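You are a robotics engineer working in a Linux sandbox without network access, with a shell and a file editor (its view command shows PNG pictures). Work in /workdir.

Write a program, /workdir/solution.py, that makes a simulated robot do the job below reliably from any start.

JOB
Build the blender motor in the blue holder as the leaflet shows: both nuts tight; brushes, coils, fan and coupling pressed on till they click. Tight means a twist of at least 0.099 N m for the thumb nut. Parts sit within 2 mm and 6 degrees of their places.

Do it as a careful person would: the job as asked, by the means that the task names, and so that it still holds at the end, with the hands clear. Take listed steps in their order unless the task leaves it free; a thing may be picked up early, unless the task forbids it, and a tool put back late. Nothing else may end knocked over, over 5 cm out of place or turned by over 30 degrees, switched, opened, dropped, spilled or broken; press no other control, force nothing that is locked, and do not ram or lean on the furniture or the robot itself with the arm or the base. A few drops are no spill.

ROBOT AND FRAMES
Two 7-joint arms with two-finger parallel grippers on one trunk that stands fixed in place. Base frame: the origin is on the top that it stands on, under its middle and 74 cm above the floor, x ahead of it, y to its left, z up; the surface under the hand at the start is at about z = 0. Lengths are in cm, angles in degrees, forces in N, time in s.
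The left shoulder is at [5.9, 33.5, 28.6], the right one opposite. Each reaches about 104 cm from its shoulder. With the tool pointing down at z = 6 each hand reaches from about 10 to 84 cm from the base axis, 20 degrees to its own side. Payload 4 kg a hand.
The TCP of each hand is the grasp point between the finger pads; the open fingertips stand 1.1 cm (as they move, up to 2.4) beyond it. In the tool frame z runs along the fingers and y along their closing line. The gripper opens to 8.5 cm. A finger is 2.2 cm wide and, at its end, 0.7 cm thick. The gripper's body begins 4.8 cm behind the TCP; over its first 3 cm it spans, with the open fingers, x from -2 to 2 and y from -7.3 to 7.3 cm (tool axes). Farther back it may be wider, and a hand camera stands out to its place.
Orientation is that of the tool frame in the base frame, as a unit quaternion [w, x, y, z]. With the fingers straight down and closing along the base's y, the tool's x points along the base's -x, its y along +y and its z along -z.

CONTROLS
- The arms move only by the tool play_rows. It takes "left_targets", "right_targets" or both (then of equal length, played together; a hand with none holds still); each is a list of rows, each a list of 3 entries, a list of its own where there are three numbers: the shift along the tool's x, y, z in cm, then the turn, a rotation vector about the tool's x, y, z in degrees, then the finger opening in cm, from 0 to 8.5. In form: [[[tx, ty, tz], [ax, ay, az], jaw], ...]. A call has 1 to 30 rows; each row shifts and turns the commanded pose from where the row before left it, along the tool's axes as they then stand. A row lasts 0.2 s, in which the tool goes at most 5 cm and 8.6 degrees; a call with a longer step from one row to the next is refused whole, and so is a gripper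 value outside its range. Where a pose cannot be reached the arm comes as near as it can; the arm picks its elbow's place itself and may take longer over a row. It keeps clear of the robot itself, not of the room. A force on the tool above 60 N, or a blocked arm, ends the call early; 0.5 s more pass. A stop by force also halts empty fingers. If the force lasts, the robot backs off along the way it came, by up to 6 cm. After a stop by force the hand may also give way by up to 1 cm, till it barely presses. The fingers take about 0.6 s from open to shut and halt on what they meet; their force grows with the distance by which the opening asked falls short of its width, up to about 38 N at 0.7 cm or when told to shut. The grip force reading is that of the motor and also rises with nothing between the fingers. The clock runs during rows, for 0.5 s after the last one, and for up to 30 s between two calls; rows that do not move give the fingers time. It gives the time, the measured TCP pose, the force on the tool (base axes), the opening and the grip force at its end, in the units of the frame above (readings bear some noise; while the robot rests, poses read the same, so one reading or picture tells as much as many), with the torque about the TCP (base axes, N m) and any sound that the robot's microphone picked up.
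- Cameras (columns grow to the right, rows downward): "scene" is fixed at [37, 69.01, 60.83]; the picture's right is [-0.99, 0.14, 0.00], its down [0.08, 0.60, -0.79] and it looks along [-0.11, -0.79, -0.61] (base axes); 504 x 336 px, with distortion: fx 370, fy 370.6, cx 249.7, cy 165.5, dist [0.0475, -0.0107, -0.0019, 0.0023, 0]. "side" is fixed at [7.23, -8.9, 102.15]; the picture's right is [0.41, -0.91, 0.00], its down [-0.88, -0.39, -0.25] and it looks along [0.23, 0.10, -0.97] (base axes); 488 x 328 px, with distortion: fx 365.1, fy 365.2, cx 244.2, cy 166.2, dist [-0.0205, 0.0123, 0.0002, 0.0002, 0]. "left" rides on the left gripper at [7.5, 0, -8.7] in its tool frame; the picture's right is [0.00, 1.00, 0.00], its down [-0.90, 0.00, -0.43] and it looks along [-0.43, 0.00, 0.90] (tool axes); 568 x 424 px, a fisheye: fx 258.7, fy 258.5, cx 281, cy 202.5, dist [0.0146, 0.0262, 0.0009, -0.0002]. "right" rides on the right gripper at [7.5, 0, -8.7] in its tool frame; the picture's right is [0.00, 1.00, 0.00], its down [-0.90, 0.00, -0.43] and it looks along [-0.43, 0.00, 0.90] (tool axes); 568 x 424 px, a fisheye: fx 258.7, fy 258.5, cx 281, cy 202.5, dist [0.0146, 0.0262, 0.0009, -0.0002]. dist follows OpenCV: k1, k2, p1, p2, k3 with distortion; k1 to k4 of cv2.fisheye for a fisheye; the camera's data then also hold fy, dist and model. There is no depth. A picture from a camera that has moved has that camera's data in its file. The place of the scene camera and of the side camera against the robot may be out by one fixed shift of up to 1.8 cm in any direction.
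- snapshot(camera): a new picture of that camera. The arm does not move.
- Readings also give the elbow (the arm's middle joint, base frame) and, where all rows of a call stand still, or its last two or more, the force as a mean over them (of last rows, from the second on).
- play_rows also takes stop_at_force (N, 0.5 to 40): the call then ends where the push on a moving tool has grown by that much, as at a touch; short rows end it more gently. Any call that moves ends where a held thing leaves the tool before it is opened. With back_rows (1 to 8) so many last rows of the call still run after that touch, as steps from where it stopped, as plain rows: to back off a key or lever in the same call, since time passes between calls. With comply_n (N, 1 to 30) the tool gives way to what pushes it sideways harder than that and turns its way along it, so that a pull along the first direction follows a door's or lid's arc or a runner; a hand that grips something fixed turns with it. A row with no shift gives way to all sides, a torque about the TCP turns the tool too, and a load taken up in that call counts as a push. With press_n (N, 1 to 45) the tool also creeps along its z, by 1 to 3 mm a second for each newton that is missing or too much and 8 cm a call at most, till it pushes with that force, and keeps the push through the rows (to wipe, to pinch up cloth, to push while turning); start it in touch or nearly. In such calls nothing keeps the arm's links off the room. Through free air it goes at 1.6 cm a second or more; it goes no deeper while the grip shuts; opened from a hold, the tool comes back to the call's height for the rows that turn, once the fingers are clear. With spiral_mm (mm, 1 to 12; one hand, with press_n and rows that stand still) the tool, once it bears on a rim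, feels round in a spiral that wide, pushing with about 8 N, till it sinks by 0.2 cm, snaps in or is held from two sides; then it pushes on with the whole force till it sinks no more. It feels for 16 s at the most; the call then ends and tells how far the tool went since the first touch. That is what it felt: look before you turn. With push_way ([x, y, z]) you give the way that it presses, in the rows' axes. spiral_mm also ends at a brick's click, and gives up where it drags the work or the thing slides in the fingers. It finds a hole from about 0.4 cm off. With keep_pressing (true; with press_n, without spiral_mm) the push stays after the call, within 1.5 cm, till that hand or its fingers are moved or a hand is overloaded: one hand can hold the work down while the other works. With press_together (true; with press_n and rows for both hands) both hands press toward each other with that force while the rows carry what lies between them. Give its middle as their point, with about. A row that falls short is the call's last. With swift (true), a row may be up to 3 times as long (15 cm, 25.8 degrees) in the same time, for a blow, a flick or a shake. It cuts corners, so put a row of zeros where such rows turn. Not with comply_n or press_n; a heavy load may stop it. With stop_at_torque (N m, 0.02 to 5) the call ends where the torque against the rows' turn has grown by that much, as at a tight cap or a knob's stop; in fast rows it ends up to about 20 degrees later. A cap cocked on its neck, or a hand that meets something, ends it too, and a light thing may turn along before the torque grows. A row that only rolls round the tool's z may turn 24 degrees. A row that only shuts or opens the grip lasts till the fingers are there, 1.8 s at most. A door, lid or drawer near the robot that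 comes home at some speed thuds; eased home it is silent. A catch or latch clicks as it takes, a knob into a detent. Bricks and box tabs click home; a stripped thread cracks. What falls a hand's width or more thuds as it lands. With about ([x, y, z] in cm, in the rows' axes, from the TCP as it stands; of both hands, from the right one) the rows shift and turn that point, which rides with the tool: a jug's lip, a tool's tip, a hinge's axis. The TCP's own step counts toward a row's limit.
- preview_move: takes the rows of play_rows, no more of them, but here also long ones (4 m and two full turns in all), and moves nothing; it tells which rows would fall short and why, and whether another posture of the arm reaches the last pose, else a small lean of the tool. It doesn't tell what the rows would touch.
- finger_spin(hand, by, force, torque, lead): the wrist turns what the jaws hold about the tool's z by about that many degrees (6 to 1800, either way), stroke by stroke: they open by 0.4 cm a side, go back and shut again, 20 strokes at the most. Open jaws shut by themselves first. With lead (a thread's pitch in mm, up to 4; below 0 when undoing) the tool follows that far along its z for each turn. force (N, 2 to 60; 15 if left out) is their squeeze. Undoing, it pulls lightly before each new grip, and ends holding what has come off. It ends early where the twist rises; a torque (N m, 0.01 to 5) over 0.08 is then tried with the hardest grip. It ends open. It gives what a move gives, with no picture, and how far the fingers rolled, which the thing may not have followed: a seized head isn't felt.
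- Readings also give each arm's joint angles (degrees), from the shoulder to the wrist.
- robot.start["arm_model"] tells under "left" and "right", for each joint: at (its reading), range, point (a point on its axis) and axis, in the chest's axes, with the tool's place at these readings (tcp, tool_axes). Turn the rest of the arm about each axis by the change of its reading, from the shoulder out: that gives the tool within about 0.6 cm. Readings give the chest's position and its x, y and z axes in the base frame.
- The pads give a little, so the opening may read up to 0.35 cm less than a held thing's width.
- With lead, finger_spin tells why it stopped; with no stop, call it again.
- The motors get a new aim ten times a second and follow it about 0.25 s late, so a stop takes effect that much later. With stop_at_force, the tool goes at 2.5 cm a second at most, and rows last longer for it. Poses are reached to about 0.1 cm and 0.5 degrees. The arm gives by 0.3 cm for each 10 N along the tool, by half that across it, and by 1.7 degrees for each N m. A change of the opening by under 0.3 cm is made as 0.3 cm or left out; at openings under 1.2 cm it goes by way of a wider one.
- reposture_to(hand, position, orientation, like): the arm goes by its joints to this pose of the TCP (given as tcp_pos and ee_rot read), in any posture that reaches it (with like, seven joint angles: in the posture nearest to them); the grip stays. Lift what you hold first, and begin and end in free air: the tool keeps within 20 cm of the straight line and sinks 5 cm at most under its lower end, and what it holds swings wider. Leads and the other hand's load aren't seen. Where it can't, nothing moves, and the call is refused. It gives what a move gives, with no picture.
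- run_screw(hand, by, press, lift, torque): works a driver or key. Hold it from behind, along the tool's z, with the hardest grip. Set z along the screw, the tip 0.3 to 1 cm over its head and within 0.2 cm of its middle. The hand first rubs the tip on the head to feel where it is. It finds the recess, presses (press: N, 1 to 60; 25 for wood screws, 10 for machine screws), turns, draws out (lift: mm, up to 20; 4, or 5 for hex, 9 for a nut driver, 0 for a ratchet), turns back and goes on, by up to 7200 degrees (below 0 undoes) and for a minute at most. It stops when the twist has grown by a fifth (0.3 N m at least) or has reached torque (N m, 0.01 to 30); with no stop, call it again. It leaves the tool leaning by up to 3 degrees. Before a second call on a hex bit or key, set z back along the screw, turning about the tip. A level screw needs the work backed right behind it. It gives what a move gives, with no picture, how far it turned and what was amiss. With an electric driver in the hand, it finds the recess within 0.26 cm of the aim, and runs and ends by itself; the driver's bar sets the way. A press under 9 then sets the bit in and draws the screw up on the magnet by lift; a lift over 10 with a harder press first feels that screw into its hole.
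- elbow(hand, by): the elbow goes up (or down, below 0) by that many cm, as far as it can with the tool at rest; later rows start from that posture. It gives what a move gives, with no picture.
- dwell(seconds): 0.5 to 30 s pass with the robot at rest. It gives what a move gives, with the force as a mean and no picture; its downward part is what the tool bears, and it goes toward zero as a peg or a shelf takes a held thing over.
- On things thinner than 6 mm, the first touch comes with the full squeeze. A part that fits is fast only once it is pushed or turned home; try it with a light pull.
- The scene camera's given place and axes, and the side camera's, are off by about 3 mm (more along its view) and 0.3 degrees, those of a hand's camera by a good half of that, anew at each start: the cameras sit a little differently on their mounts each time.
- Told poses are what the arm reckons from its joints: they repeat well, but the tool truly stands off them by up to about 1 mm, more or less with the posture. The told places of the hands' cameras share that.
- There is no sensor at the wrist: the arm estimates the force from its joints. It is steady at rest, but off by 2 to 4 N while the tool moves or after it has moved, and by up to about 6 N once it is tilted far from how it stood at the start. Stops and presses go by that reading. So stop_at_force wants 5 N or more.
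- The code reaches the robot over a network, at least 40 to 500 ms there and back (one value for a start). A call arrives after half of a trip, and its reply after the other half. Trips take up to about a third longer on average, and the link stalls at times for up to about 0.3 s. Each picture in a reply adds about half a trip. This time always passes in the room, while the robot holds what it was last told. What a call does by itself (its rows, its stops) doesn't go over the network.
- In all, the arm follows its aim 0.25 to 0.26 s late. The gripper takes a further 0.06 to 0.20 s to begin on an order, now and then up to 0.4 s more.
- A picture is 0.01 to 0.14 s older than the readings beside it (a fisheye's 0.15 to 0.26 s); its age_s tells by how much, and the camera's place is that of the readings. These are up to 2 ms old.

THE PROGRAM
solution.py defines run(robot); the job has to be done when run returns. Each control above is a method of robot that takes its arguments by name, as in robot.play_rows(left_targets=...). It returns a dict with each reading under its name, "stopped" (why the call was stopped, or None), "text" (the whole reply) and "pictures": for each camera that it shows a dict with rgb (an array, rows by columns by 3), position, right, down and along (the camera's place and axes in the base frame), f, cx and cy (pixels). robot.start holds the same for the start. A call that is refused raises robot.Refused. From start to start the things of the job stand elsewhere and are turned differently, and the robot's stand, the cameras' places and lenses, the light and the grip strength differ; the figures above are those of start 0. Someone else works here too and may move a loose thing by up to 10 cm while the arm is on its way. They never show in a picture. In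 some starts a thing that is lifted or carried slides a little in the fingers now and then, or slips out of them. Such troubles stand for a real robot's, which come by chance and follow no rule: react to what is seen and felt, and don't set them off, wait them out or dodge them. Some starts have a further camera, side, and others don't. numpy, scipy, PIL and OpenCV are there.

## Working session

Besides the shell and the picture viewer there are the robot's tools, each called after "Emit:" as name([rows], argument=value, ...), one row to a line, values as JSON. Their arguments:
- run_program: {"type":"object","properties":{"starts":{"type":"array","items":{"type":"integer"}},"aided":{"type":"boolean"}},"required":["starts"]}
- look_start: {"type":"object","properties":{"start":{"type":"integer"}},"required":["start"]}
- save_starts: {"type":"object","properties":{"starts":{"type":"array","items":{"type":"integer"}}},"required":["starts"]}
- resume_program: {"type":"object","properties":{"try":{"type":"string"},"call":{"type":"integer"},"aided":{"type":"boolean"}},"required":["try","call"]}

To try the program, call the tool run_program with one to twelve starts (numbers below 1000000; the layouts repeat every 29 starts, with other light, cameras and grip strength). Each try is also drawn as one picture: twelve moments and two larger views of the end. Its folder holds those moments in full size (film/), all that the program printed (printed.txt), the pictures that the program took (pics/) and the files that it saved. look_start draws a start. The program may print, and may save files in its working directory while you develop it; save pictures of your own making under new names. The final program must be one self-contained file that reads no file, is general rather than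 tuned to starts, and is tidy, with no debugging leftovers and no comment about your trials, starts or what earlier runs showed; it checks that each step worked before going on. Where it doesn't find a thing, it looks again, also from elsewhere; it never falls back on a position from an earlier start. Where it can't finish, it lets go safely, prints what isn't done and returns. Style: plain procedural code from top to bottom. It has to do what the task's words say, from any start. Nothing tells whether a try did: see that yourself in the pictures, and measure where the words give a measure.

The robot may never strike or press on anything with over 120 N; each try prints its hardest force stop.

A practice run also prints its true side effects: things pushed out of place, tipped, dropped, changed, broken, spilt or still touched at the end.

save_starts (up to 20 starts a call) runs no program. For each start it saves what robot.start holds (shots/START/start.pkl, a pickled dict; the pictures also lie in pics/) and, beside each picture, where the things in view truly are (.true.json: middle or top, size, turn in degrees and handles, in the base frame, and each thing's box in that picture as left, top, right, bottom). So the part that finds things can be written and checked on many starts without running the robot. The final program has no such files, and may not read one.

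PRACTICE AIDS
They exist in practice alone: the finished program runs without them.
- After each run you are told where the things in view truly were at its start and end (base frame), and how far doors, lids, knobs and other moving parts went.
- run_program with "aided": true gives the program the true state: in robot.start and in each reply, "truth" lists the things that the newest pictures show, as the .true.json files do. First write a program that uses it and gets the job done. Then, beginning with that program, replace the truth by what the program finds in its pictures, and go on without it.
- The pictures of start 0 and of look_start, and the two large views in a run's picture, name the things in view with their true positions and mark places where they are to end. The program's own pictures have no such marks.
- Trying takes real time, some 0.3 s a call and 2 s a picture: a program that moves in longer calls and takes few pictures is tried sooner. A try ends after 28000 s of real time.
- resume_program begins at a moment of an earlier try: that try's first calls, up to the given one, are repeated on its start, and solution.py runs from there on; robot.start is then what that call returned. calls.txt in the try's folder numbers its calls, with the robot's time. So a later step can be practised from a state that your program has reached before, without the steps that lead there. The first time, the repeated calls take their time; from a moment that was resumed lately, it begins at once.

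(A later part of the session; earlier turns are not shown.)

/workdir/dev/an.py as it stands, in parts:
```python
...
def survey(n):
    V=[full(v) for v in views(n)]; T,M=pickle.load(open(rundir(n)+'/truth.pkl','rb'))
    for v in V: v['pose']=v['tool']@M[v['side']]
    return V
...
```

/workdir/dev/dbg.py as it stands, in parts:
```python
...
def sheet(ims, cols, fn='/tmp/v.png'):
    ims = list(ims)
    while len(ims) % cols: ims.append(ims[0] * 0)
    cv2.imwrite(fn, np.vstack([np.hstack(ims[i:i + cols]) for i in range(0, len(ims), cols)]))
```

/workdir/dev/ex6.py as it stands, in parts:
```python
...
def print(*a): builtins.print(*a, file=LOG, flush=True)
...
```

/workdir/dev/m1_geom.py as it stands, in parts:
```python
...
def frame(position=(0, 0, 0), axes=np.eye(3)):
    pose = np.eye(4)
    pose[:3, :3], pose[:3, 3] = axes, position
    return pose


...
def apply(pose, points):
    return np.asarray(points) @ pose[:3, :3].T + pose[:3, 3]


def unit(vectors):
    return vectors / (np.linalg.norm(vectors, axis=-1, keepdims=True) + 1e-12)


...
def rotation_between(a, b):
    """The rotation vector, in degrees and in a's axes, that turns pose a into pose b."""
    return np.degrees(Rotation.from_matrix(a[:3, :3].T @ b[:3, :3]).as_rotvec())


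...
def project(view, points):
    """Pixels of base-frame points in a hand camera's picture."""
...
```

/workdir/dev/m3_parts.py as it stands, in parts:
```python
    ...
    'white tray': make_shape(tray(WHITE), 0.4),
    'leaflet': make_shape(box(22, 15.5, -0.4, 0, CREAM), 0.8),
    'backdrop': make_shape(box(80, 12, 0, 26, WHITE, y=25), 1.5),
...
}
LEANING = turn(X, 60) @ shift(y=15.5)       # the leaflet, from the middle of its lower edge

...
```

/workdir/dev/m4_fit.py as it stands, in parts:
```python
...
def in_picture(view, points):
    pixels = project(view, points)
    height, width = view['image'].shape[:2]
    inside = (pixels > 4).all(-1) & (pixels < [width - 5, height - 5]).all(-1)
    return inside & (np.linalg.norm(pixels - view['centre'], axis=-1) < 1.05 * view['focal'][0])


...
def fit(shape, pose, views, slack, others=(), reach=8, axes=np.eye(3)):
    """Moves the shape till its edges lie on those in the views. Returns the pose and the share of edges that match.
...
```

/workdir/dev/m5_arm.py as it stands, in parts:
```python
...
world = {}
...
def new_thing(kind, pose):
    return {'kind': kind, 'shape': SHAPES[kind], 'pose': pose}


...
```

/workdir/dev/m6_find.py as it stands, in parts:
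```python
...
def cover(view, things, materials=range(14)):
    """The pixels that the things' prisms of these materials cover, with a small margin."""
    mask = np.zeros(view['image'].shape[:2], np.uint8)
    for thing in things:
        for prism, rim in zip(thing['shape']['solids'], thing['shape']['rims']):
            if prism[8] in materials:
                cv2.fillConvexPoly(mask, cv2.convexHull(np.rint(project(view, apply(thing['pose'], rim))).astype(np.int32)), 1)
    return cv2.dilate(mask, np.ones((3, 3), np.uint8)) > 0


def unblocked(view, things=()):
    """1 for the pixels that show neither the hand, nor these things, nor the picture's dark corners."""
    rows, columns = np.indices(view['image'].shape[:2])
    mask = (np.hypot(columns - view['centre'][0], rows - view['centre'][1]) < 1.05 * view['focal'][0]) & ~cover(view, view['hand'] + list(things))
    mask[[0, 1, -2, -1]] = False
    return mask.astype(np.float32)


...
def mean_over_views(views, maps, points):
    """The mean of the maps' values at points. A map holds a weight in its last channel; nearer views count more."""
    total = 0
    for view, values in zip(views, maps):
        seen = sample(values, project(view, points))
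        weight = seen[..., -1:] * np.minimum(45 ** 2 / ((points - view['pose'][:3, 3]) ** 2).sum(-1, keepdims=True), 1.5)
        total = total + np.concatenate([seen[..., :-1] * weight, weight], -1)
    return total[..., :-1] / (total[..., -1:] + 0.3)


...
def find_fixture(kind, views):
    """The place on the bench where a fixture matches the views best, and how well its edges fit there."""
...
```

```bash
cd /workdir/dev; cat m7_grasp.py d_log.py e1.py e2.py e3.py e4.py dbg.py mk.sh lg.sh t5.py
```

```text
# ---------------------------------------------------------------- choosing a grip

# Where a part can be gripped: the turn of the closing line from its y axis, its width there, and the faces that the pads
# meet, as half their breadth, their bottom and their top. The first grip is the one to fit it with.
GRIPS = {
    'bearing': [(0, 2.1, 0, 0, 0.75)],
    'long spacer': [(0, 1.14, 0, 0, 2.0)],
    'short spacer': [(0, 1.12, 0, 0, 1.0)],
    'stator': [(0, 4.7, 1.0, 1.4, 3.4), (90, 5.6, 0, 1.4, 3.4)],
    'rotor': [(0, 0.8, 0, 7.9, 9.85), (0, 2.86, 0, 2.4, 5.1)],
    'plate': [(0, 5.7, 0, 0, 0.4), (90, 5.7, 0, 0, 0.4)],
    'brush': [(90, 1.2, 0.7, 0.5, 1.6), (0, 1.7, 0.5, 0.4, 1.6)],
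    'bridge': [(0, 5.6, 0.7, 1.4, 1.9), (90, 5.76, 0, 0.4, 1.9)],
    'nut': [(0, 1.32, 0, 0.3, 1.4)],
    'coil': [(0, 1.2, 0, 0.4, 2.1)],
    'fan': [(0, 4.4, 0, 0, 1.0)],
    'coupling': [(0, 2.0, 0, 0, 1.05)],
}
TWO_FOLD = ('stator', 'plate', 'brush', 'bridge')
PLAY = 0.9          # by how much the fingers stand wider than a part that they go round
BACK_OFF = 6.0      # how far from a part the hand begins its approach


def twins(kind):
    """The turns that leave a part looking the same."""
    return [turn(Z, yaw) for yaw in range(0, 360, 180 if kind in TWO_FOLD else 30 if kind == 'fan' else 15)]


def holds(grip, tilt, offset):
    """The tool's poses in the part's frame, from a deep bite to a shallow one, each with the share of the faces that it covers."""
    yaw, width, breadth, bottom, top = grip
    centred = turn(Z, yaw) @ shift(z=(bottom + top) / 2) @ turn(Y, tilt) @ DOWN
    across, up = np.meshgrid(np.linspace(-breadth, breadth, 5), np.linspace(bottom, top, 15))
    faces = apply(inverse(centred) @ turn(Z, yaw), np.column_stack([across.ravel(), 0 * up.ravel(), up.ravel()]))
    options = []
    for bite in np.arange(min(faces[:, 2].max(), 1.2) + 0.24, -0.8, -0.12):
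        covered = (faces[:, 2] < bite) & (np.abs(faces[:, 0] - offset) < 1.1)
        if covered.mean() > 0.3:
            options.append((centred @ shift(offset, 0, bite - fingertips(width)), covered.mean()))
    return options


def approach(pose):
    return [pose @ shift(z=-BACK_OFF), pose]


def hand_fits(pose, width, things, rise):
    """Whether the fingers can close round a part at this pose, and get there or away along rise."""
    checks = ((0, width), (0, width + PLAY + 0.2), (1, width + PLAY + 0.2), (2.5, width + PLAY), (BACK_OFF, width + PLAY))
    return all(clearance(hand_at(frame(rise * back) @ pose, wide), things, 0.11) > 0.1 for back, wide in checks)


def best_stance(hand, places, options, width, things, bound):
    """Of the places of a part, the cheapest for the hand to hold it at: its cost, the place and the deepest hold that fits."""
    strains = []
    for place in places:
        strain, joints = best_posture(hand, approach(place @ options[0][0]))
        strains.append(strain if strain < bound and arm_clearance(hand, joints[-1]) > 1 else np.inf)
    best = bound, None, None
    for index in np.argsort(strains):
        for depth, (hold, covered) in enumerate(options):
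            cost, pose = strains[index] + 3 * (1 - covered), places[index] @ hold
            if cost >= best[0]:
                break
            if hand_fits(pose, width, things, -pose[:3, 2]):
                best = cost, places[index], depth
                break
    return best


def plan_move(part, goals, grips, tilts):
    """The best way to take the part from where it lies to one of the goals with one grip, or None."""
    things, best, plan = standing(part), 30.0, None
    starts = [part['pose'] @ twin for twin in twins(part['kind'])]
    ways = [(2 * index + cost + 1.5 * abs(offset), grip, tilt, offset) for index, grip in enumerate(grips)
            for tilt, cost in tilts for offset in (0, -0.4, 0.4, -0.75, 0.75)]
    for cost, grip, tilt, offset in sorted(ways):
        options = holds(grip, tilt, offset)
        if cost >= best or not options:
            continue
        level = [start for start in starts if abs((start @ options[0][0])[2, 1]) < 0.55 and (start @ options[0][0])[2, 2] < -0.45]
        flattest = min([abs((start @ options[0][0])[2, 1]) for start in level], default=0)
        level = [start for start in level if abs((start @ options[0][0])[2, 1]) < flattest + 0.1]
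        for hand in HANDS:
            first, start, depth = best_stance(hand, level, options, grip[1], things, best - cost)
            if start is None:
                continue
            second, goal, shallower = best_stance(hand, goals, options[depth:], grip[1], things, best - cost - first)
            if goal is not None:
                best = cost + first + second
                plan = {'hand': hand, 'start': start, 'goal': goal, 'hold': options[depth + shallower][0], 'width': grip[1]}
                plan['dbg'] = (best, tilt, offset, options[depth + shallower][1])  #dbg
    log('plan', part['kind'], plan and (plan['hand'], np.array(plan['dbg']), 'yaws', round(heading((plan['start'] @ plan['hold'])[:3, 0])), round(heading((plan['goal'] @ plan['hold'])[:3, 0]))))  #dbg
    return plan


import pickle, time, builtins
np.set_printoptions(precision=2, suppress=True, linewidth=200)
LOG = open('log.txt', 'w')
VIEWS = []
def log(*a): builtins.print(*[round(float(x), 3) if isinstance(x, (float, np.floating)) else x for x in a], file=LOG, flush=True)
CALLS = [0]
def log_act(control, arguments, reply):
    CALLS[0] += 1
    hand = arguments.get('hand') or ('left' if 'left_targets' in arguments else 'right')
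    extra = {k: (np.round(v, 2).tolist() if isinstance(v, (list, float)) else v) for k, v in arguments.items() if not k.endswith('_targets') and k not in ('hand', 'position', 'orientation', 'like')}
    rows = arguments.get(hand + '_targets', [])
    notes = [l for l in reply['text'].split('\n') if l and 'joints allow' not in l and not any(l.startswith(k) for k in ('clock', 'left_', 'right_', 'chest'))]
    log('   .', CALLS[0], 't%.0f' % reply['clock'], control[:4], hand[0], len(rows), extra or '', np.array(reply[hand + '_tcp_pos']), 'F', np.round(reply[hand + '_ft_force'], 0), 'w', reply[hand + '_gripper_width'], reply[hand + '_finger_force'],
        np.round(reply[hand + '_joint angles']).astype(int) if control == 'reposture_to' else '', reply['stopped'] or '', ' | '.join(notes))
def log_view(hand, view):
    CALLS[0] += 1
    view['id'] = len(VIEWS)
    VIEWS.append(view['id'])
    v = {k: view[k] for k in ('pose', 'focal', 'centre', 'dist', 'tool', 'id')}
    v['rgb'] = (view['image'] * 255).round().astype(np.uint8); v['opening'] = opening(hand); v['side'] = hand
    v['things'] = [(t['kind'], t['pose']) for t in world['things']]
    with open('views.pkl', 'ab') as f: pickle.dump(v, f)
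    log('   . view', view['id'], hand)
def things_from_truth(T):
    names = {'wound stator': 'stator', 'wound rotor': 'rotor', 'brush plate': 'plate', 'bridge bracket': 'bridge', 'shaft bearing': 'bearing', 'long spacer': 'long spacer', 'short spacer': 'short spacer', 'thumb nut': 'nut', 'carbon brush': 'brush', 'choke coil': 'coil'}
    out = []
    for t in T:
        k = names[t['name']]
        pose = frame(t['centre']) @ turn(Z, t['yaw']) @ turn(Y, t['tilt']) @ frame(-SHAPES[k]['middle'])
        if t['tilt'] == 0: pose[2, 3] = t['foot_top_z'][0]
        out.append(new_thing(k, pose))
    return out


def restore(robot, fn):
    world.update(pickle.load(open(fn, 'rb')), robot=robot, reading=robot.start)
    for t in world['things']: t['shape'] = SHAPES.get(t['kind'], t['shape'])
    CALLS[0] = int(fn.split('world')[-1][:-4])


UPRIGHT = [(0, 0)] + [(s * t, t / 6) for t in (12, 22, 32) for s in (1, -1)]
def two_views(hand, pose, side=4.0):
    views = []
    for p in (pose @ shift(y=side), pose):
        glide(hand, p); views.append(look(hand))
    return views
def refit(thing, views, slack, reach=8):
    old = thing['pose']
    thing['pose'], q = fit(thing['shape'], old, views, slack, [t for t in world['things'] if t is not thing], reach)
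    log('fit', thing['kind'], [v['id'] for v in views], thing['pose'][:3, 3], 'moved', (thing['pose'] - old)[:3, 3], rotation_between(old, thing['pose']), 'q', q)
    with open('fits.pkl', 'ab') as f: pickle.dump((thing['kind'], [v['id'] for v in views], thing['pose'], q), f)
    return q
def take(part, plan):
    hand = plan['hand']; part['pose'] = plan['start']
    spin = 3 if part['kind'] in TWO_FOLD + ('fan', 'coupling') else 0
    travel(hand, approach(part['pose'] @ plan['hold']))
    set_jaw(hand, plan['width'] + PLAY)
    views = two_views(hand, approach(part['pose'] @ plan['hold'])[0] @ shift(z=1.5))
    refit(part, views, [0.15, 0.15, 0.08, 0, 0, spin])
    glide(hand, part['pose'] @ plan['hold'], stop_at_force=8)
    views.append(look(hand))
    refit(part, views, [0.05, 0.05, 0.08, 0, 0, spin / 3], 4)
    set_jaw(hand, 0)
    part['in hand'] = inverse(tool(hand)) @ part['pose']; world['held'][hand] = part
    log('in hand', part['in hand'][:3, 3], 'planned', inverse(plan['hold'])[:3, 3])
    glide(hand, shift(z=4) @ world['aim'][hand], 1.5)
    in_hand(hand, look(hand))
def in_hand(hand, view):
    part = world['held'][hand]; old = part['in hand']
    pose, q = fit(part['shape'], view['tool'] @ old, [view], [0.06, 0.06, 0.02, 0.3, 0.5, 0.5 if part['kind'] in TWO_FOLD else 0], standing(), 5, view['tool'][:3, :3])
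    part['in hand'] = inverse(view['tool']) @ pose; part['pose'] = pose
    log('in hand', view['id'], part['in hand'][:3, 3], 'moved', (part['in hand'] - old)[:3, 3], rotation_between(old, part['in hand']), 'q', q)
    with open('fits.pkl', 'ab') as f: pickle.dump((part['kind'], [view['id']], pose, q), f)
def put(part, plan, local, mouth, drop, error=(0, 0)):
    hand = plan['hand']; holder = world['holder']
    local = inverse(holder['pose']) @ shift(z=-drop) @ plan['goal']
    at = lambda h: shift(error[0], error[1], h) @ holder['pose'] @ local @ inverse(part['in hand'])
    top = max(mouth + 1.0, 11.0 - local[2, 3] if part['kind'] == 'bearing' else 0)
    travel(hand, [at(top + 1), at(drop)])
    views = two_views(hand, at(top))
    in_hand(hand, views[-1])
    refit(holder, views, [0.15, 0.15, 0.1, 0.1, 0.1, 0.5])
    glide(hand, at(mouth + 0.4))
    for attempt in range(4):
        done = glide(hand, at(drop), 0.5, stop_at_force=5)
        left = (part['pose'] - holder['pose'] @ local)[:3, 3]
        log('left', left)
        if done or left[2] < drop + 0.15: break
        play(hand, still(5), press_n=8, spiral_mm=3)
        world['aim'][hand] = frame(tool(hand)[:3, 3], world['aim'][hand][:3, :3])
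        log('after spiral', (part['pose'] - holder['pose'] @ local)[:3, 3])
    look(hand)
    set_jaw(hand, plan['width'] + 0.7); world['held'][hand] = None
    part['pose'] = holder['pose'] @ local
    look(hand)
    glide(hand, at(top))
    refit(part, [look(hand)], [0.1, 0.1, 0.1, 0.5, 0.5, 0.5])
    log_truth(part)
def log_truth(part):
    T = world['reading'].get('truth', [])
    if T:
        t = min(T, key=lambda t: np.linalg.norm(t['centre'] - middle(part)) + 3 * (part['kind'].split()[-1] not in t['name']))
        log('truth', t)
def step(kind, local, mouth, drop, error=(0, 0)):
    part = [t for t in world['things'] if t['kind'] == kind and not t.get('done')][0]
    goals = [shift(z=drop) @ world['holder']['pose'] @ local @ twin for twin in twins(kind)]
    t = time.time(); plan = plan_move(part, goals, GRIPS[kind][:1], UPRIGHT); log('planning took', time.time() - t)
    take(part, plan); put(part, plan, local, mouth, drop, error); part['done'] = True
    pickle.dump({k: v for k, v in world.items() if k != 'robot'}, open('world%d.pkl' % CALLS[0], 'wb'))
def begin(robot):
    world.update(robot=robot, reading=robot.start, held=dict.fromkeys(HANDS), jaw=dict.fromkeys(HANDS, 8.5), mount={})
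    for h in HANDS: world['mount'][h] = inverse(tool(h)) @ camera_pose(robot.start['pictures'][h])
    world['aim'] = {h: tool(h) for h in HANDS}
    T = things_from_truth(robot.start['truth'])
    world['holder'] = new_thing('holder', shift(50, -5))
    BT, WT = shift(70.3, -9.45) @ turn(Z, -16), shift(23.95, -3.98) @ turn(Z, -0.55)
    world['things'] = T + [new_thing('trunk', frame()), world['holder'], new_thing('stand', shift(49.68, 7.89) @ turn(Z, -1.8)), new_thing('blue tray', BT), new_thing('white tray', WT),
        new_thing('fan', WT @ shift(5, 4.75, 0.4)), new_thing('coupling', BT @ shift(6.45, 6.15, 0.4)), new_thing('leaflet', shift(50, 31, 14) @ turn(X, 60))]
    for h in HANDS:
        v = [look(h)]
        glide(h, raised(h, tool(h), 42))
        calibrate(h, v + [look(h)])
    for h in HANDS:
        travel(h, [parking(h)])
def run(robot):
    begin(robot)
    step('bearing', shift(z=1.1), 0.6, 0.45)
    step('long spacer', shift(STUD, 0, 1.1), 8.65, 0.6)
    step('long spacer', shift(-STUD, 0, 1.1), 8.65, 0.6)
    step('stator', shift(z=2.3), 6.65, 0)
    step('short spacer', shift(STUD, 0, 5.7), 4.05, 0)
    step('short spacer', shift(-STUD, 0, 5.7), 4.05, 0)
    step('rotor', shift(z=0.8), 9.2, 0)
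    step('plate', shift(z=6.7), 6.1, 0)
def save(): pickle.dump({k: v for k, v in world.items() if k != 'robot'}, open('world%d.pkl' % CALLS[0], 'wb'))
def press_test(part, plan, local, mouth):
    hand = plan['hand']; holder = world['holder']
    local = inverse(holder['pose']) @ plan['goal']
    at = lambda h: shift(z=h) @ holder['pose'] @ local @ inverse(part['in hand'])
    travel(hand, [at(mouth + 2), at(0)])
    views = two_views(hand, at(mouth + 1), 3)
    in_hand(hand, views[-1])
    refit(holder, views, [0.1, 0.1, 0.1, 0.1, 0.1, 0.3])
    glide(hand, at(mouth + 0.4)); look(hand); save()
    glide(hand, at(-0.3), 0.15, stop_at_force=5)
    log('left', (part['pose'] - holder['pose'] @ local)[:3, 3]); look(hand); log_truth(part)
    for f in (8, 12, 16, 20, 25, 30):
        r = play(hand, still(6), press_n=f, push_way=(-Z @ tool(hand)[:3, :3]).tolist())
        log('left', (part['pose'] - holder['pose'] @ local)[:3, 3])
        if 'click' in r['text']: log(r['text']); break
    look(hand); log_truth(part)
    world['aim'][hand] = frame(tool(hand)[:3, 3], world['aim'][hand][:3, :3])
    set_jaw(hand, plan['width'] + 0.7); world['held'][hand] = None
    look(hand)
    glide(hand, shift(z=4) @ world['aim'][hand])
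    refit(part, [look(hand)], [0.1, 0.1, 0.2, 0.5, 0.5, 0.5]); log_truth(part); part['done'] = True; save()
def pstep(kind, local, mouth):
    part = [t for t in world['things'] if t['kind'] == kind and not t.get('done')][0]
    goals = [world['holder']['pose'] @ local @ twin for twin in twins(kind)]
    plan = plan_move(part, goals, GRIPS[kind][:1], UPRIGHT)
    take(part, plan); press_test(part, plan, local, mouth)
def run(robot):
    restore(robot, '/workdir/runs/014_start11/world268.pkl')
    pstep('fan', shift(z=10.65), 2.15)
    pstep('coupling', shift(z=11.65), 1.15)
def run(robot):
    world.update(robot=robot, reading=robot.start, held=dict.fromkeys(HANDS), jaw=dict.fromkeys(HANDS, 8.5), mount={}, things=[new_thing('trunk', frame())])
    for h in HANDS: world['mount'][h] = inverse(tool(h)) @ camera_pose(robot.start['pictures'][h])
    world['aim'] = {h: tool(h) for h in HANDS}
    for h in HANDS:
        glide(h, raised(h, tool(h), 42), 4)
    truth = list(robot.start['truth'])
    for h in HANDS:
        V = []
        for x, y, tilt in ((20, 22, 0), (36, 14, 0), (54, 22, 0), (70, 14, 25)):
            travel(h, [shift(x, y * SIDE[h], 36) @ turn(Y, -tilt) @ turn(Z, 180) @ DOWN])
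            V.append(look(h)); truth += world['reading'].get('truth', [])
        calibrate(h, V)
    pickle.dump((truth, world['mount']), open('truth.pkl', 'wb'))
import pickle, numpy as np, cv2, sys, json, glob
np.set_printoptions(precision=3, suppress=True, linewidth=170)
def mkview(pic, fix=None):
    return {'image': pic['rgb'].astype(np.float32)/255, 'pose': camera_pose(pic) if fix is None else camera_pose(pic) @ fix, 'focal': np.array([pic['f'], pic['fy']]), 'centre': np.array([pic['cx'], pic['cy']]), 'dist': pic['dist'], 'hand': []}
def overlay(view, things, P=None, size=None, n=400, others=(), gamma=0.8, text=''):
    if P is None: P = middle(things[0])
    if size is None: size = 2.5 * things[0]['shape']['reach']
    c = view['pose'][:3, 3]; d = unit(P - c)
    r = unit(np.cross(view['pose'][:3, 1], d)); dn = np.cross(d, r)
    if dn[2] > 0.05: r, dn = -r, -dn
    g = (np.arange(n) - (n - 1) / 2) / n * size
    im = sample(view['image'], project(view, P + g[None, :, None] * r + g[:, None, None] * dn))
    im = (np.clip(im, 0, 1)[:, :, ::-1] ** gamma * 255).astype(np.uint8).copy()
    D = np.linalg.norm(P - c)
    for t in things:
        e = visible_edges(t['shape'], t['pose'], view, list(others) + [u for u in things if u is not t])
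        q = apply(t['pose'], e[:, :3]) - c; q = q * (D / (q @ d))[:, None]
        for a, b in zip(q @ r, q @ dn):
            cv2.circle(im, (int(round((a / size * n + (n - 1) / 2) * 16)), int(round((b / size * n + (n - 1) / 2) * 16))), 14, (255, 0, 255), -1, cv2.LINE_AA, 4)
    cv2.putText(im, text, (3, 14), 0, 0.45, (0, 255, 255), 1, cv2.LINE_AA)
    return im
def sheet(ims, cols, fn='/tmp/v.png'):
    ims = list(ims)
    while len(ims) % cols: ims.append(ims[0] * 0)
    cv2.imwrite(fn, np.vstack([np.hstack(ims[i:i + cols]) for i in range(0, len(ims), cols)]))
#!/bin/bash
# usage: mk.sh extra files...
cd /workdir/dev; cat m1_geom.py m2_shapes.py m3_parts.py m4_fit.py m5_arm.py $(ls m[6-9]_*.py 2>/dev/null) d_log.py "$@" > ../solution.py; python3 -m py_compile ../solution.py
#!/bin/bash
d=$(ls -d /workdir/runs/${1}* | tail -1); grep -v '\. view' $d/log.txt | awk '!/^   \./ || /stopped|press|click|sound|spin|torque/' | sed 's/the commanded pose.*got//; s/the commanded pose is now the measured one//; s/stopped in row//; s/(\(left\|right\) hand)//; s/the force on the tool changed by as much as was asked/TOUCH/' | grep -v 'planning took' | cut -c1-${2:-230}
exec(open('an.py').read())
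n=sys.argv[1]; ids=eval(sys.argv[2]); P=np.array(eval(sys.argv[3]),float); size=float(sys.argv[4]); kinds=sys.argv[5].split(',') if len(sys.argv)>5 else []
V=views(n); print(len(V))
sheet([overlay(full(V[i]),[new_thing(k,p) for k,p in V[i]['things'] if k in kinds and np.linalg.norm(p[:3,3]-P)<size],P,size,400,text=str(i)) for i in ids],4)
```

```bash
cd /workdir/dev; python3 - <<'E'
s=open('m6_find.py').read()
old=s[s.index("        for prism, rim in zip(thing['shape']['solids']"):s.index("    return cv2.dilate(mask")]
new='''        for prism, rim in zip(thing['shape']['solids'], thing['shape']['rims']):
            pixels = project(view, apply(thing['pose'], rim))
            pixels = pixels[np.linalg.norm(pixels - view['centre'], axis=1) < 1.35 * view['focal'][0]]
            if prism[8] in materials and len(pixels):
                cv2.fillConvexPoly(mask, cv2.convexHull(np.rint(pixels).astype(np.int32)), 1)
'''
open('m6_find.py','w').write(s.replace(old,new))
E
python3 - <<'E'
import os; os.chdir('/workdir/dev')
exec(open('an.py').read())
V=survey('021')
ims=[]
for v in V[:4]:
    u=unblocked(v); im=(v['image']*255*(0.4+0.6*u[...,None])).astype(np.uint8)[:,:,::-1]; ims.append(im)
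sheet(ims,2)
E
```

```text
(no output)
```

View /tmp/v.png

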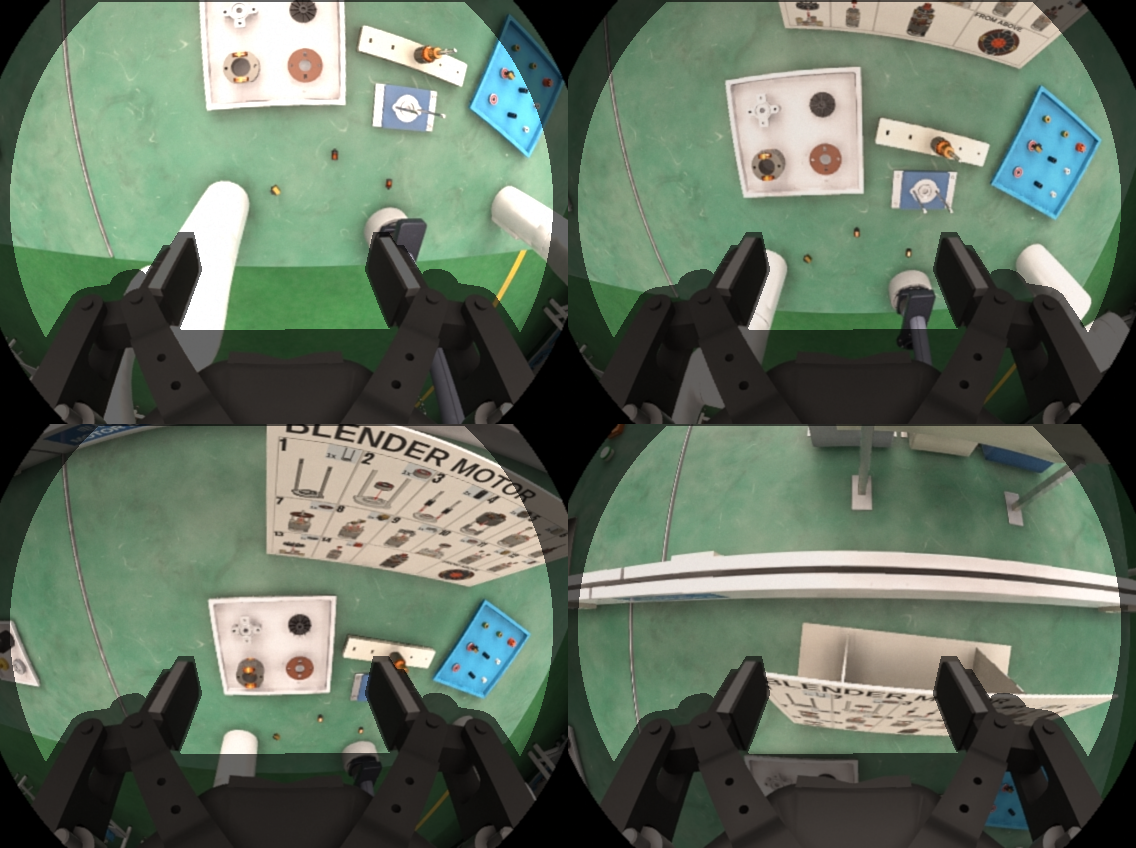

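```bash
cd /workdir/dev; python3 c3.py
```

```text
fixture leaflet 1.55 [52.  4.] -96.0 -> [51.944  3.896  0.057] -96.19 q 0.41
fixture blue tray 2.14 [ 32.8 -28.4] -112.0 -> [ 32.996 -28.252  -0.085] -111.89 q 0.52
    err [ 0.196  0.148 -0.085] 0.1
fixture white tray 2.05 [35.2 23.8] -88.0 -> [35.618 23.615 -0.042] -87.93 q 0.51
    err [-0.004  0.046 -0.042] 0.1
fixture stand 1.67 [34.6 -0.8] 80.0 -> [34.588 -0.806 -0.09 ] 80.22 q 0.6
    err [ 0.088  0.094 -0.09 ] -179.8
fixture holder 1.71 [25.  -0.2] 88.0 -> [25.113  0.106  0.068] 90.1 q 0.64
time 4.288440704345703
fixture leaflet 2.22 [62.2 34. ] -132.0 -> [61.74  33.793  0.01 ] -130.03 q 0.25
fixture blue tray 2.2 [70.  -7.4] -4.0 -> [70.05  -7.385 -0.044] -1.67 q 0.54
    err [ 0.05   0.015 -0.044] 0.3
fixture white tray 2.05 [ 22.  -15.8] 12.0 -> [ 22.678 -16.012  -0.018] 11.74 q 0.49
    err [ 0.175 -0.397 -0.018] -0.3
fixture stand 1.82 [46.   2.8] -4.0 -> [46.074  2.665 -0.058] -3.19 q 0.57
    err [ 0.074 -0.035 -0.058] -0.2
fixture holder 1.69 [ 44.8 -10.4] 0.0 -> [ 45.039 -10.062  -0.046] -0.91 q 0.64
time 3.998239517211914
fixture leaflet 3.67 [ 41.8 -21.2] 132.0 -> [ 41.881 -21.35    0.001] 131.22 q 0.19
fixture blue tray 2.13 [22.6  4.6] 172.0 -> [22.532  4.634 -0.116] 173.98 q 0.49
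    err [-0.168  0.034 -0.116] -0.0
fixture white tray 1.69 [78.4  5.2] -164.0 -> [78.165  5.3   -0.088] -165.01 q 0.47
    err [ 0.065  0.282 -0.088] -0.0
fixture stand 1.81 [50.2 -9.8] 12.0 -> [50.395 -9.425 -0.027] 12.63 q 0.5
    err [-0.005  0.375 -0.027] 179.6
fixture holder 1.68 [50.2  5.2] 180.0 -> [49.979  5.206 -0.071] 179.9 q 0.55
time 4.244998931884766
fixture leaflet 1.54 [ 49.  -11.6] -88.0 -> [ 49.072 -11.827   0.091] -88.7 q 0.44
fixture blue tray 1.97 [ 23.8 -38.6] -92.0 -> [ 23.626 -38.613  -0.145] -90.67 q 0.53
    err [ 0.126  0.287 -0.145] 0.3
fixture white tray 2.01 [25.  17.8] -88.0 -> [25.301 17.902 -0.038] -87.55 q 0.5
    err [-0.021  0.233 -0.038] 0.5
fixture stand 1.84 [35.8 -9.2] 80.0 -> [35.966 -9.016 -0.053] 82.16 q 0.65
    err [ 0.066  0.284 -0.053] -179.8
fixture holder 1.68 [25.  -9.8] -92.0 -> [25.123 -9.731 -0.02 ] -90.23 q 0.71
time 4.282581567764282
fixture leaflet 2.36 [66.4 -2.6] -48.0 -> [66.553 -2.807 -0.004] -46.58 q 0.17
fixture blue tray 2.12 [23.8 -0.8] -176.0 -> [23.728 -0.986 -0.006] -174.79 q 0.55
    err [ 0.028  0.214 -0.006] 0.2
fixture white tray 2.03 [74.8 -1.4] 180.0 -> [74.591 -0.892  0.035] 179.78 q 0.58
    err [0.091 0.358 0.035] -0.2
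fixture stand 1.77 [50.8 -9.8] -4.0 -> [50.772 -9.628 -0.03 ] -3.69 q 0.64
    err [-0.028  0.172 -0.03 ] -179.7
fixture holder 1.73 [50.2  5.2] 180.0 -> [50.082  5.199  0.07 ] 179.76 q 0.65
time 4.019540309906006
```

View /tmp/v.png

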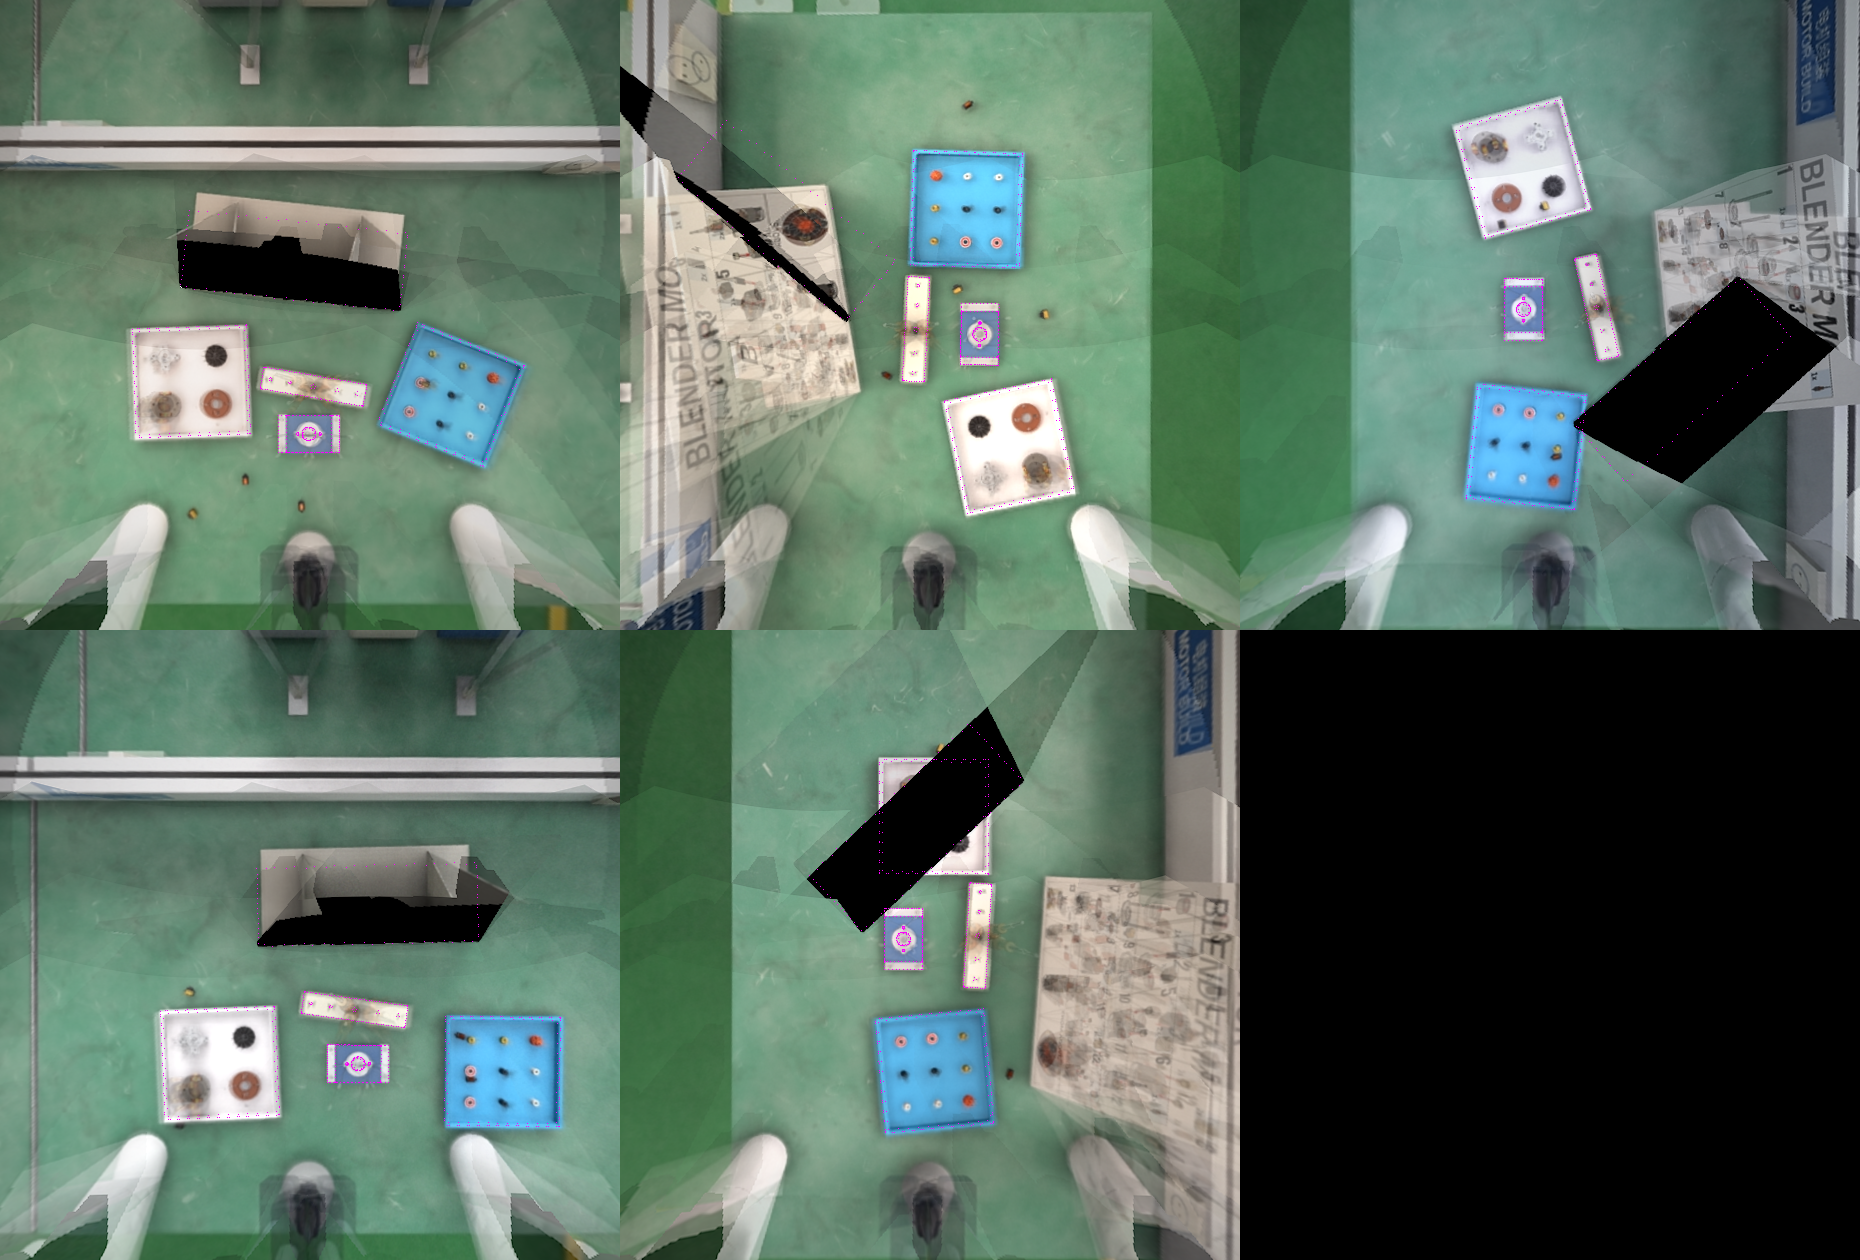

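```bash
cd /workdir/dev; sed -i 's/weight = seen\[..., -1:\] \* np.minimum/weight = np.maximum(seen[..., -1:], 0) * np.minimum/' m6_find.py; python3 c3.py | grep leaflet
```

```text
fixture leaflet 1.55 [52.  4.] -96.0 -> [51.944  3.896  0.057] -96.19 q 0.41
fixture leaflet 1.33 [53.2 16.6] 8.0 -> [53.121 17.169  0.077] 9.48 q 0.35
fixture leaflet 1.47 [ 49.6 -22.4] -176.0 -> [ 49.683 -22.892   0.078] -174.96 q 0.52
fixture leaflet 1.54 [ 49.  -11.6] -88.0 -> [ 49.072 -11.827   0.091] -88.7 q 0.44
fixture leaflet 1.42 [ 41.8 -21.8] 176.0 -> [ 42.526 -22.11    0.091] 175.52 q 0.43
```

View /tmp/v.png

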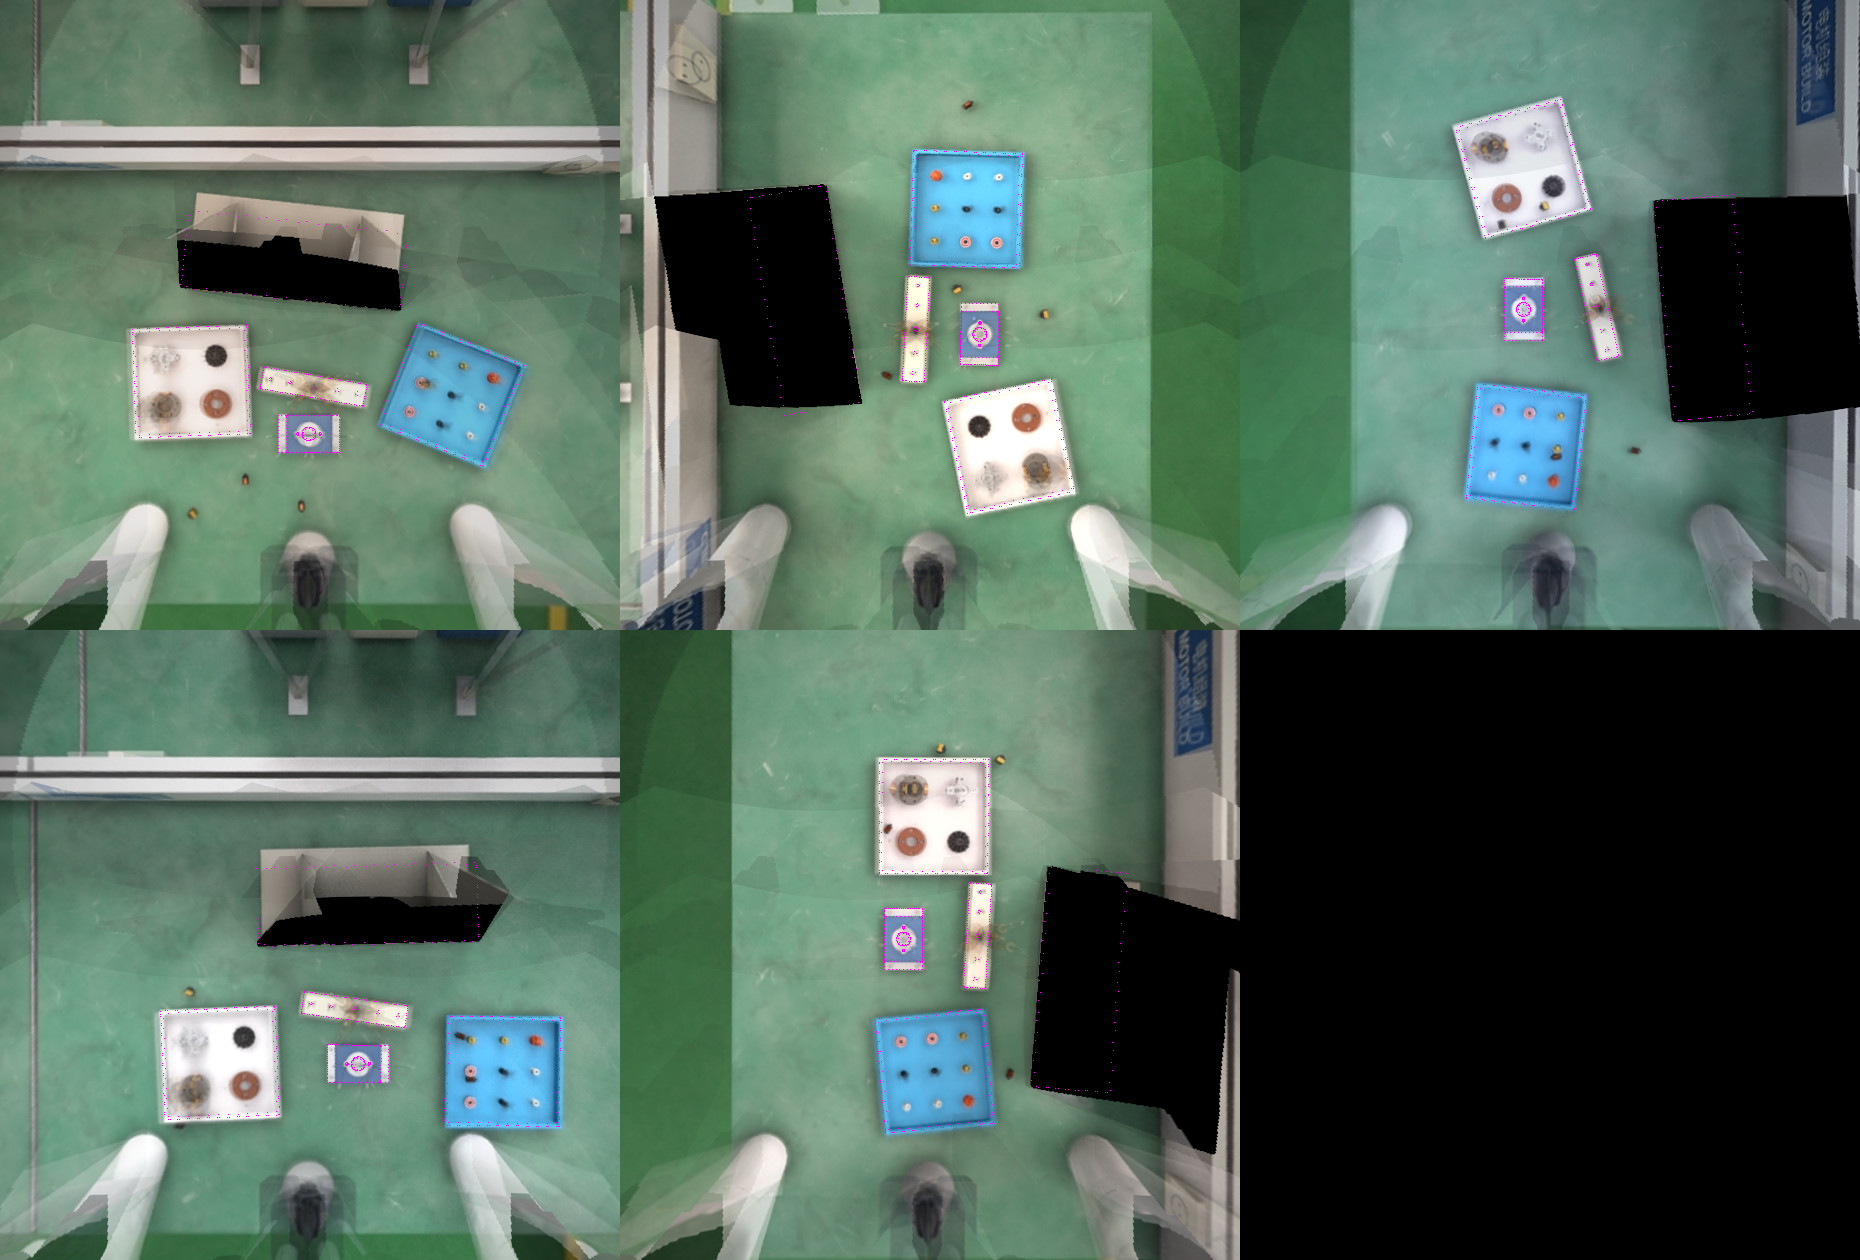

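```bash
cd /workdir/dev; cat > c4.py <<'E'
exec(open('an.py').read())
ims=[]
for n,s in (('021',29),('022_start32',32),('022_start34',34),('022_start41',41),('022_start56',56)):
    V=survey(n); world['things']=[new_thing('trunk',frame())]
    for v in V: v['unblocked']=unblocked(v)
    p,q=find_fixture('leaflet',V); t=new_thing('leaflet',p)
    vs=sorted(V,key=lambda v:-in_picture(v,apply(p,t['shape']['skin'])).mean()-0.5*(unit(v['pose'][:3,3]-p[:3,3])@p[:3,2]))[:2]
    for v in vs[:1]:
        im=(v['image']*255).astype(np.uint8)[:,:,::-1].copy()
        for u in project(v,apply(p,t['shape']['skin'])): cv2.circle(im,(int(u[0]),int(u[1])),1,(255,0,255),-1)
        ims.append(im)
    p2,q2=fit(t['shape'],p,V,[0.4,0.4,0.4,2,1,1],world['things'])
    print(s,q,q2,(p2-p)[:3,3],rotation_between(p,p2))
sheet(ims,3)
E
python3 c4.py
```

```text
29 0.4074949253118275 0.5306547510499182 [-0.168  0.103  0.283] [ 0.852  0.349 -0.409]
32 0.34754364124250137 0.38914388477582174 [ 0.187 -0.096  0.334] [ 0.428  0.336 -0.572]
34 0.5228305745711148 0.5453011983775917 [0.024 0.102 0.096] [0.464 0.053 0.117]
41 0.4411772385888645 0.5492210887194015 [-0.018 -0.77   0.513] [ 0.476  0.045 -0.417]
56 0.4319266856887873 0.5312315048315651 [0.164 0.262 0.436] [-0.018  0.097  0.237]
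```

View /tmp/v.png

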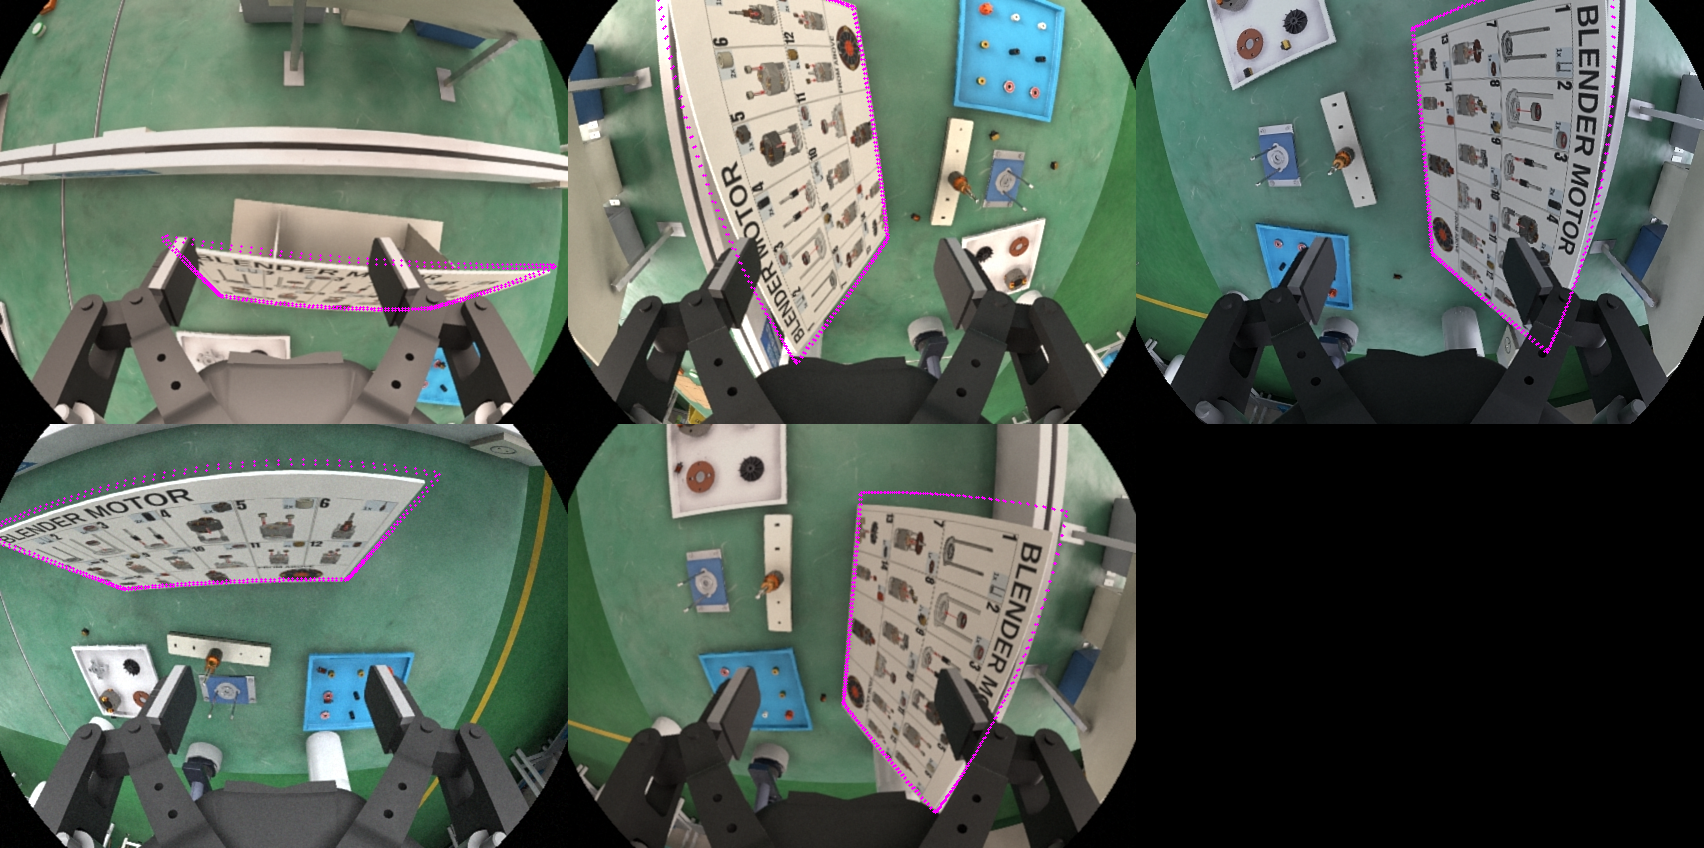

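```bash
cd /workdir/dev; sed -i "s/box(22, 15.5, -0.4, 0, CREAM), 0.8/box(21, 14.85, -0.4, 0, CREAM), 0.8/; s/^LEANING = turn(X, 60) @ shift(y=15.5)/LEANING = shift(z=0.5) @ turn(X, 60) @ shift(y=14.85)/" m3_parts.py; python3 c4.py
```

```text
29 0.5867095214887669 0.7025699173629865 [0.026 0.007 0.027] [ 0.302 -0.06   0.102]
32 0.5320004706794351 0.549093873068691 [-0.116  0.13  -0.024] [-0.881  0.355 -0.314]
34 0.6305701331142428 0.6696291629716924 [-0.005  0.004 -0.149] [ 0.588  0.016 -0.022]
41 0.6387342239729273 0.7200222499180416 [ 0.022 -0.064  0.164] [ 0.138  0.14  -0.357]
56 0.6006970915352912 0.6209713216856125 [ 0.036 -0.031 -0.14 ] [ 0.697 -0.563  0.168]
```

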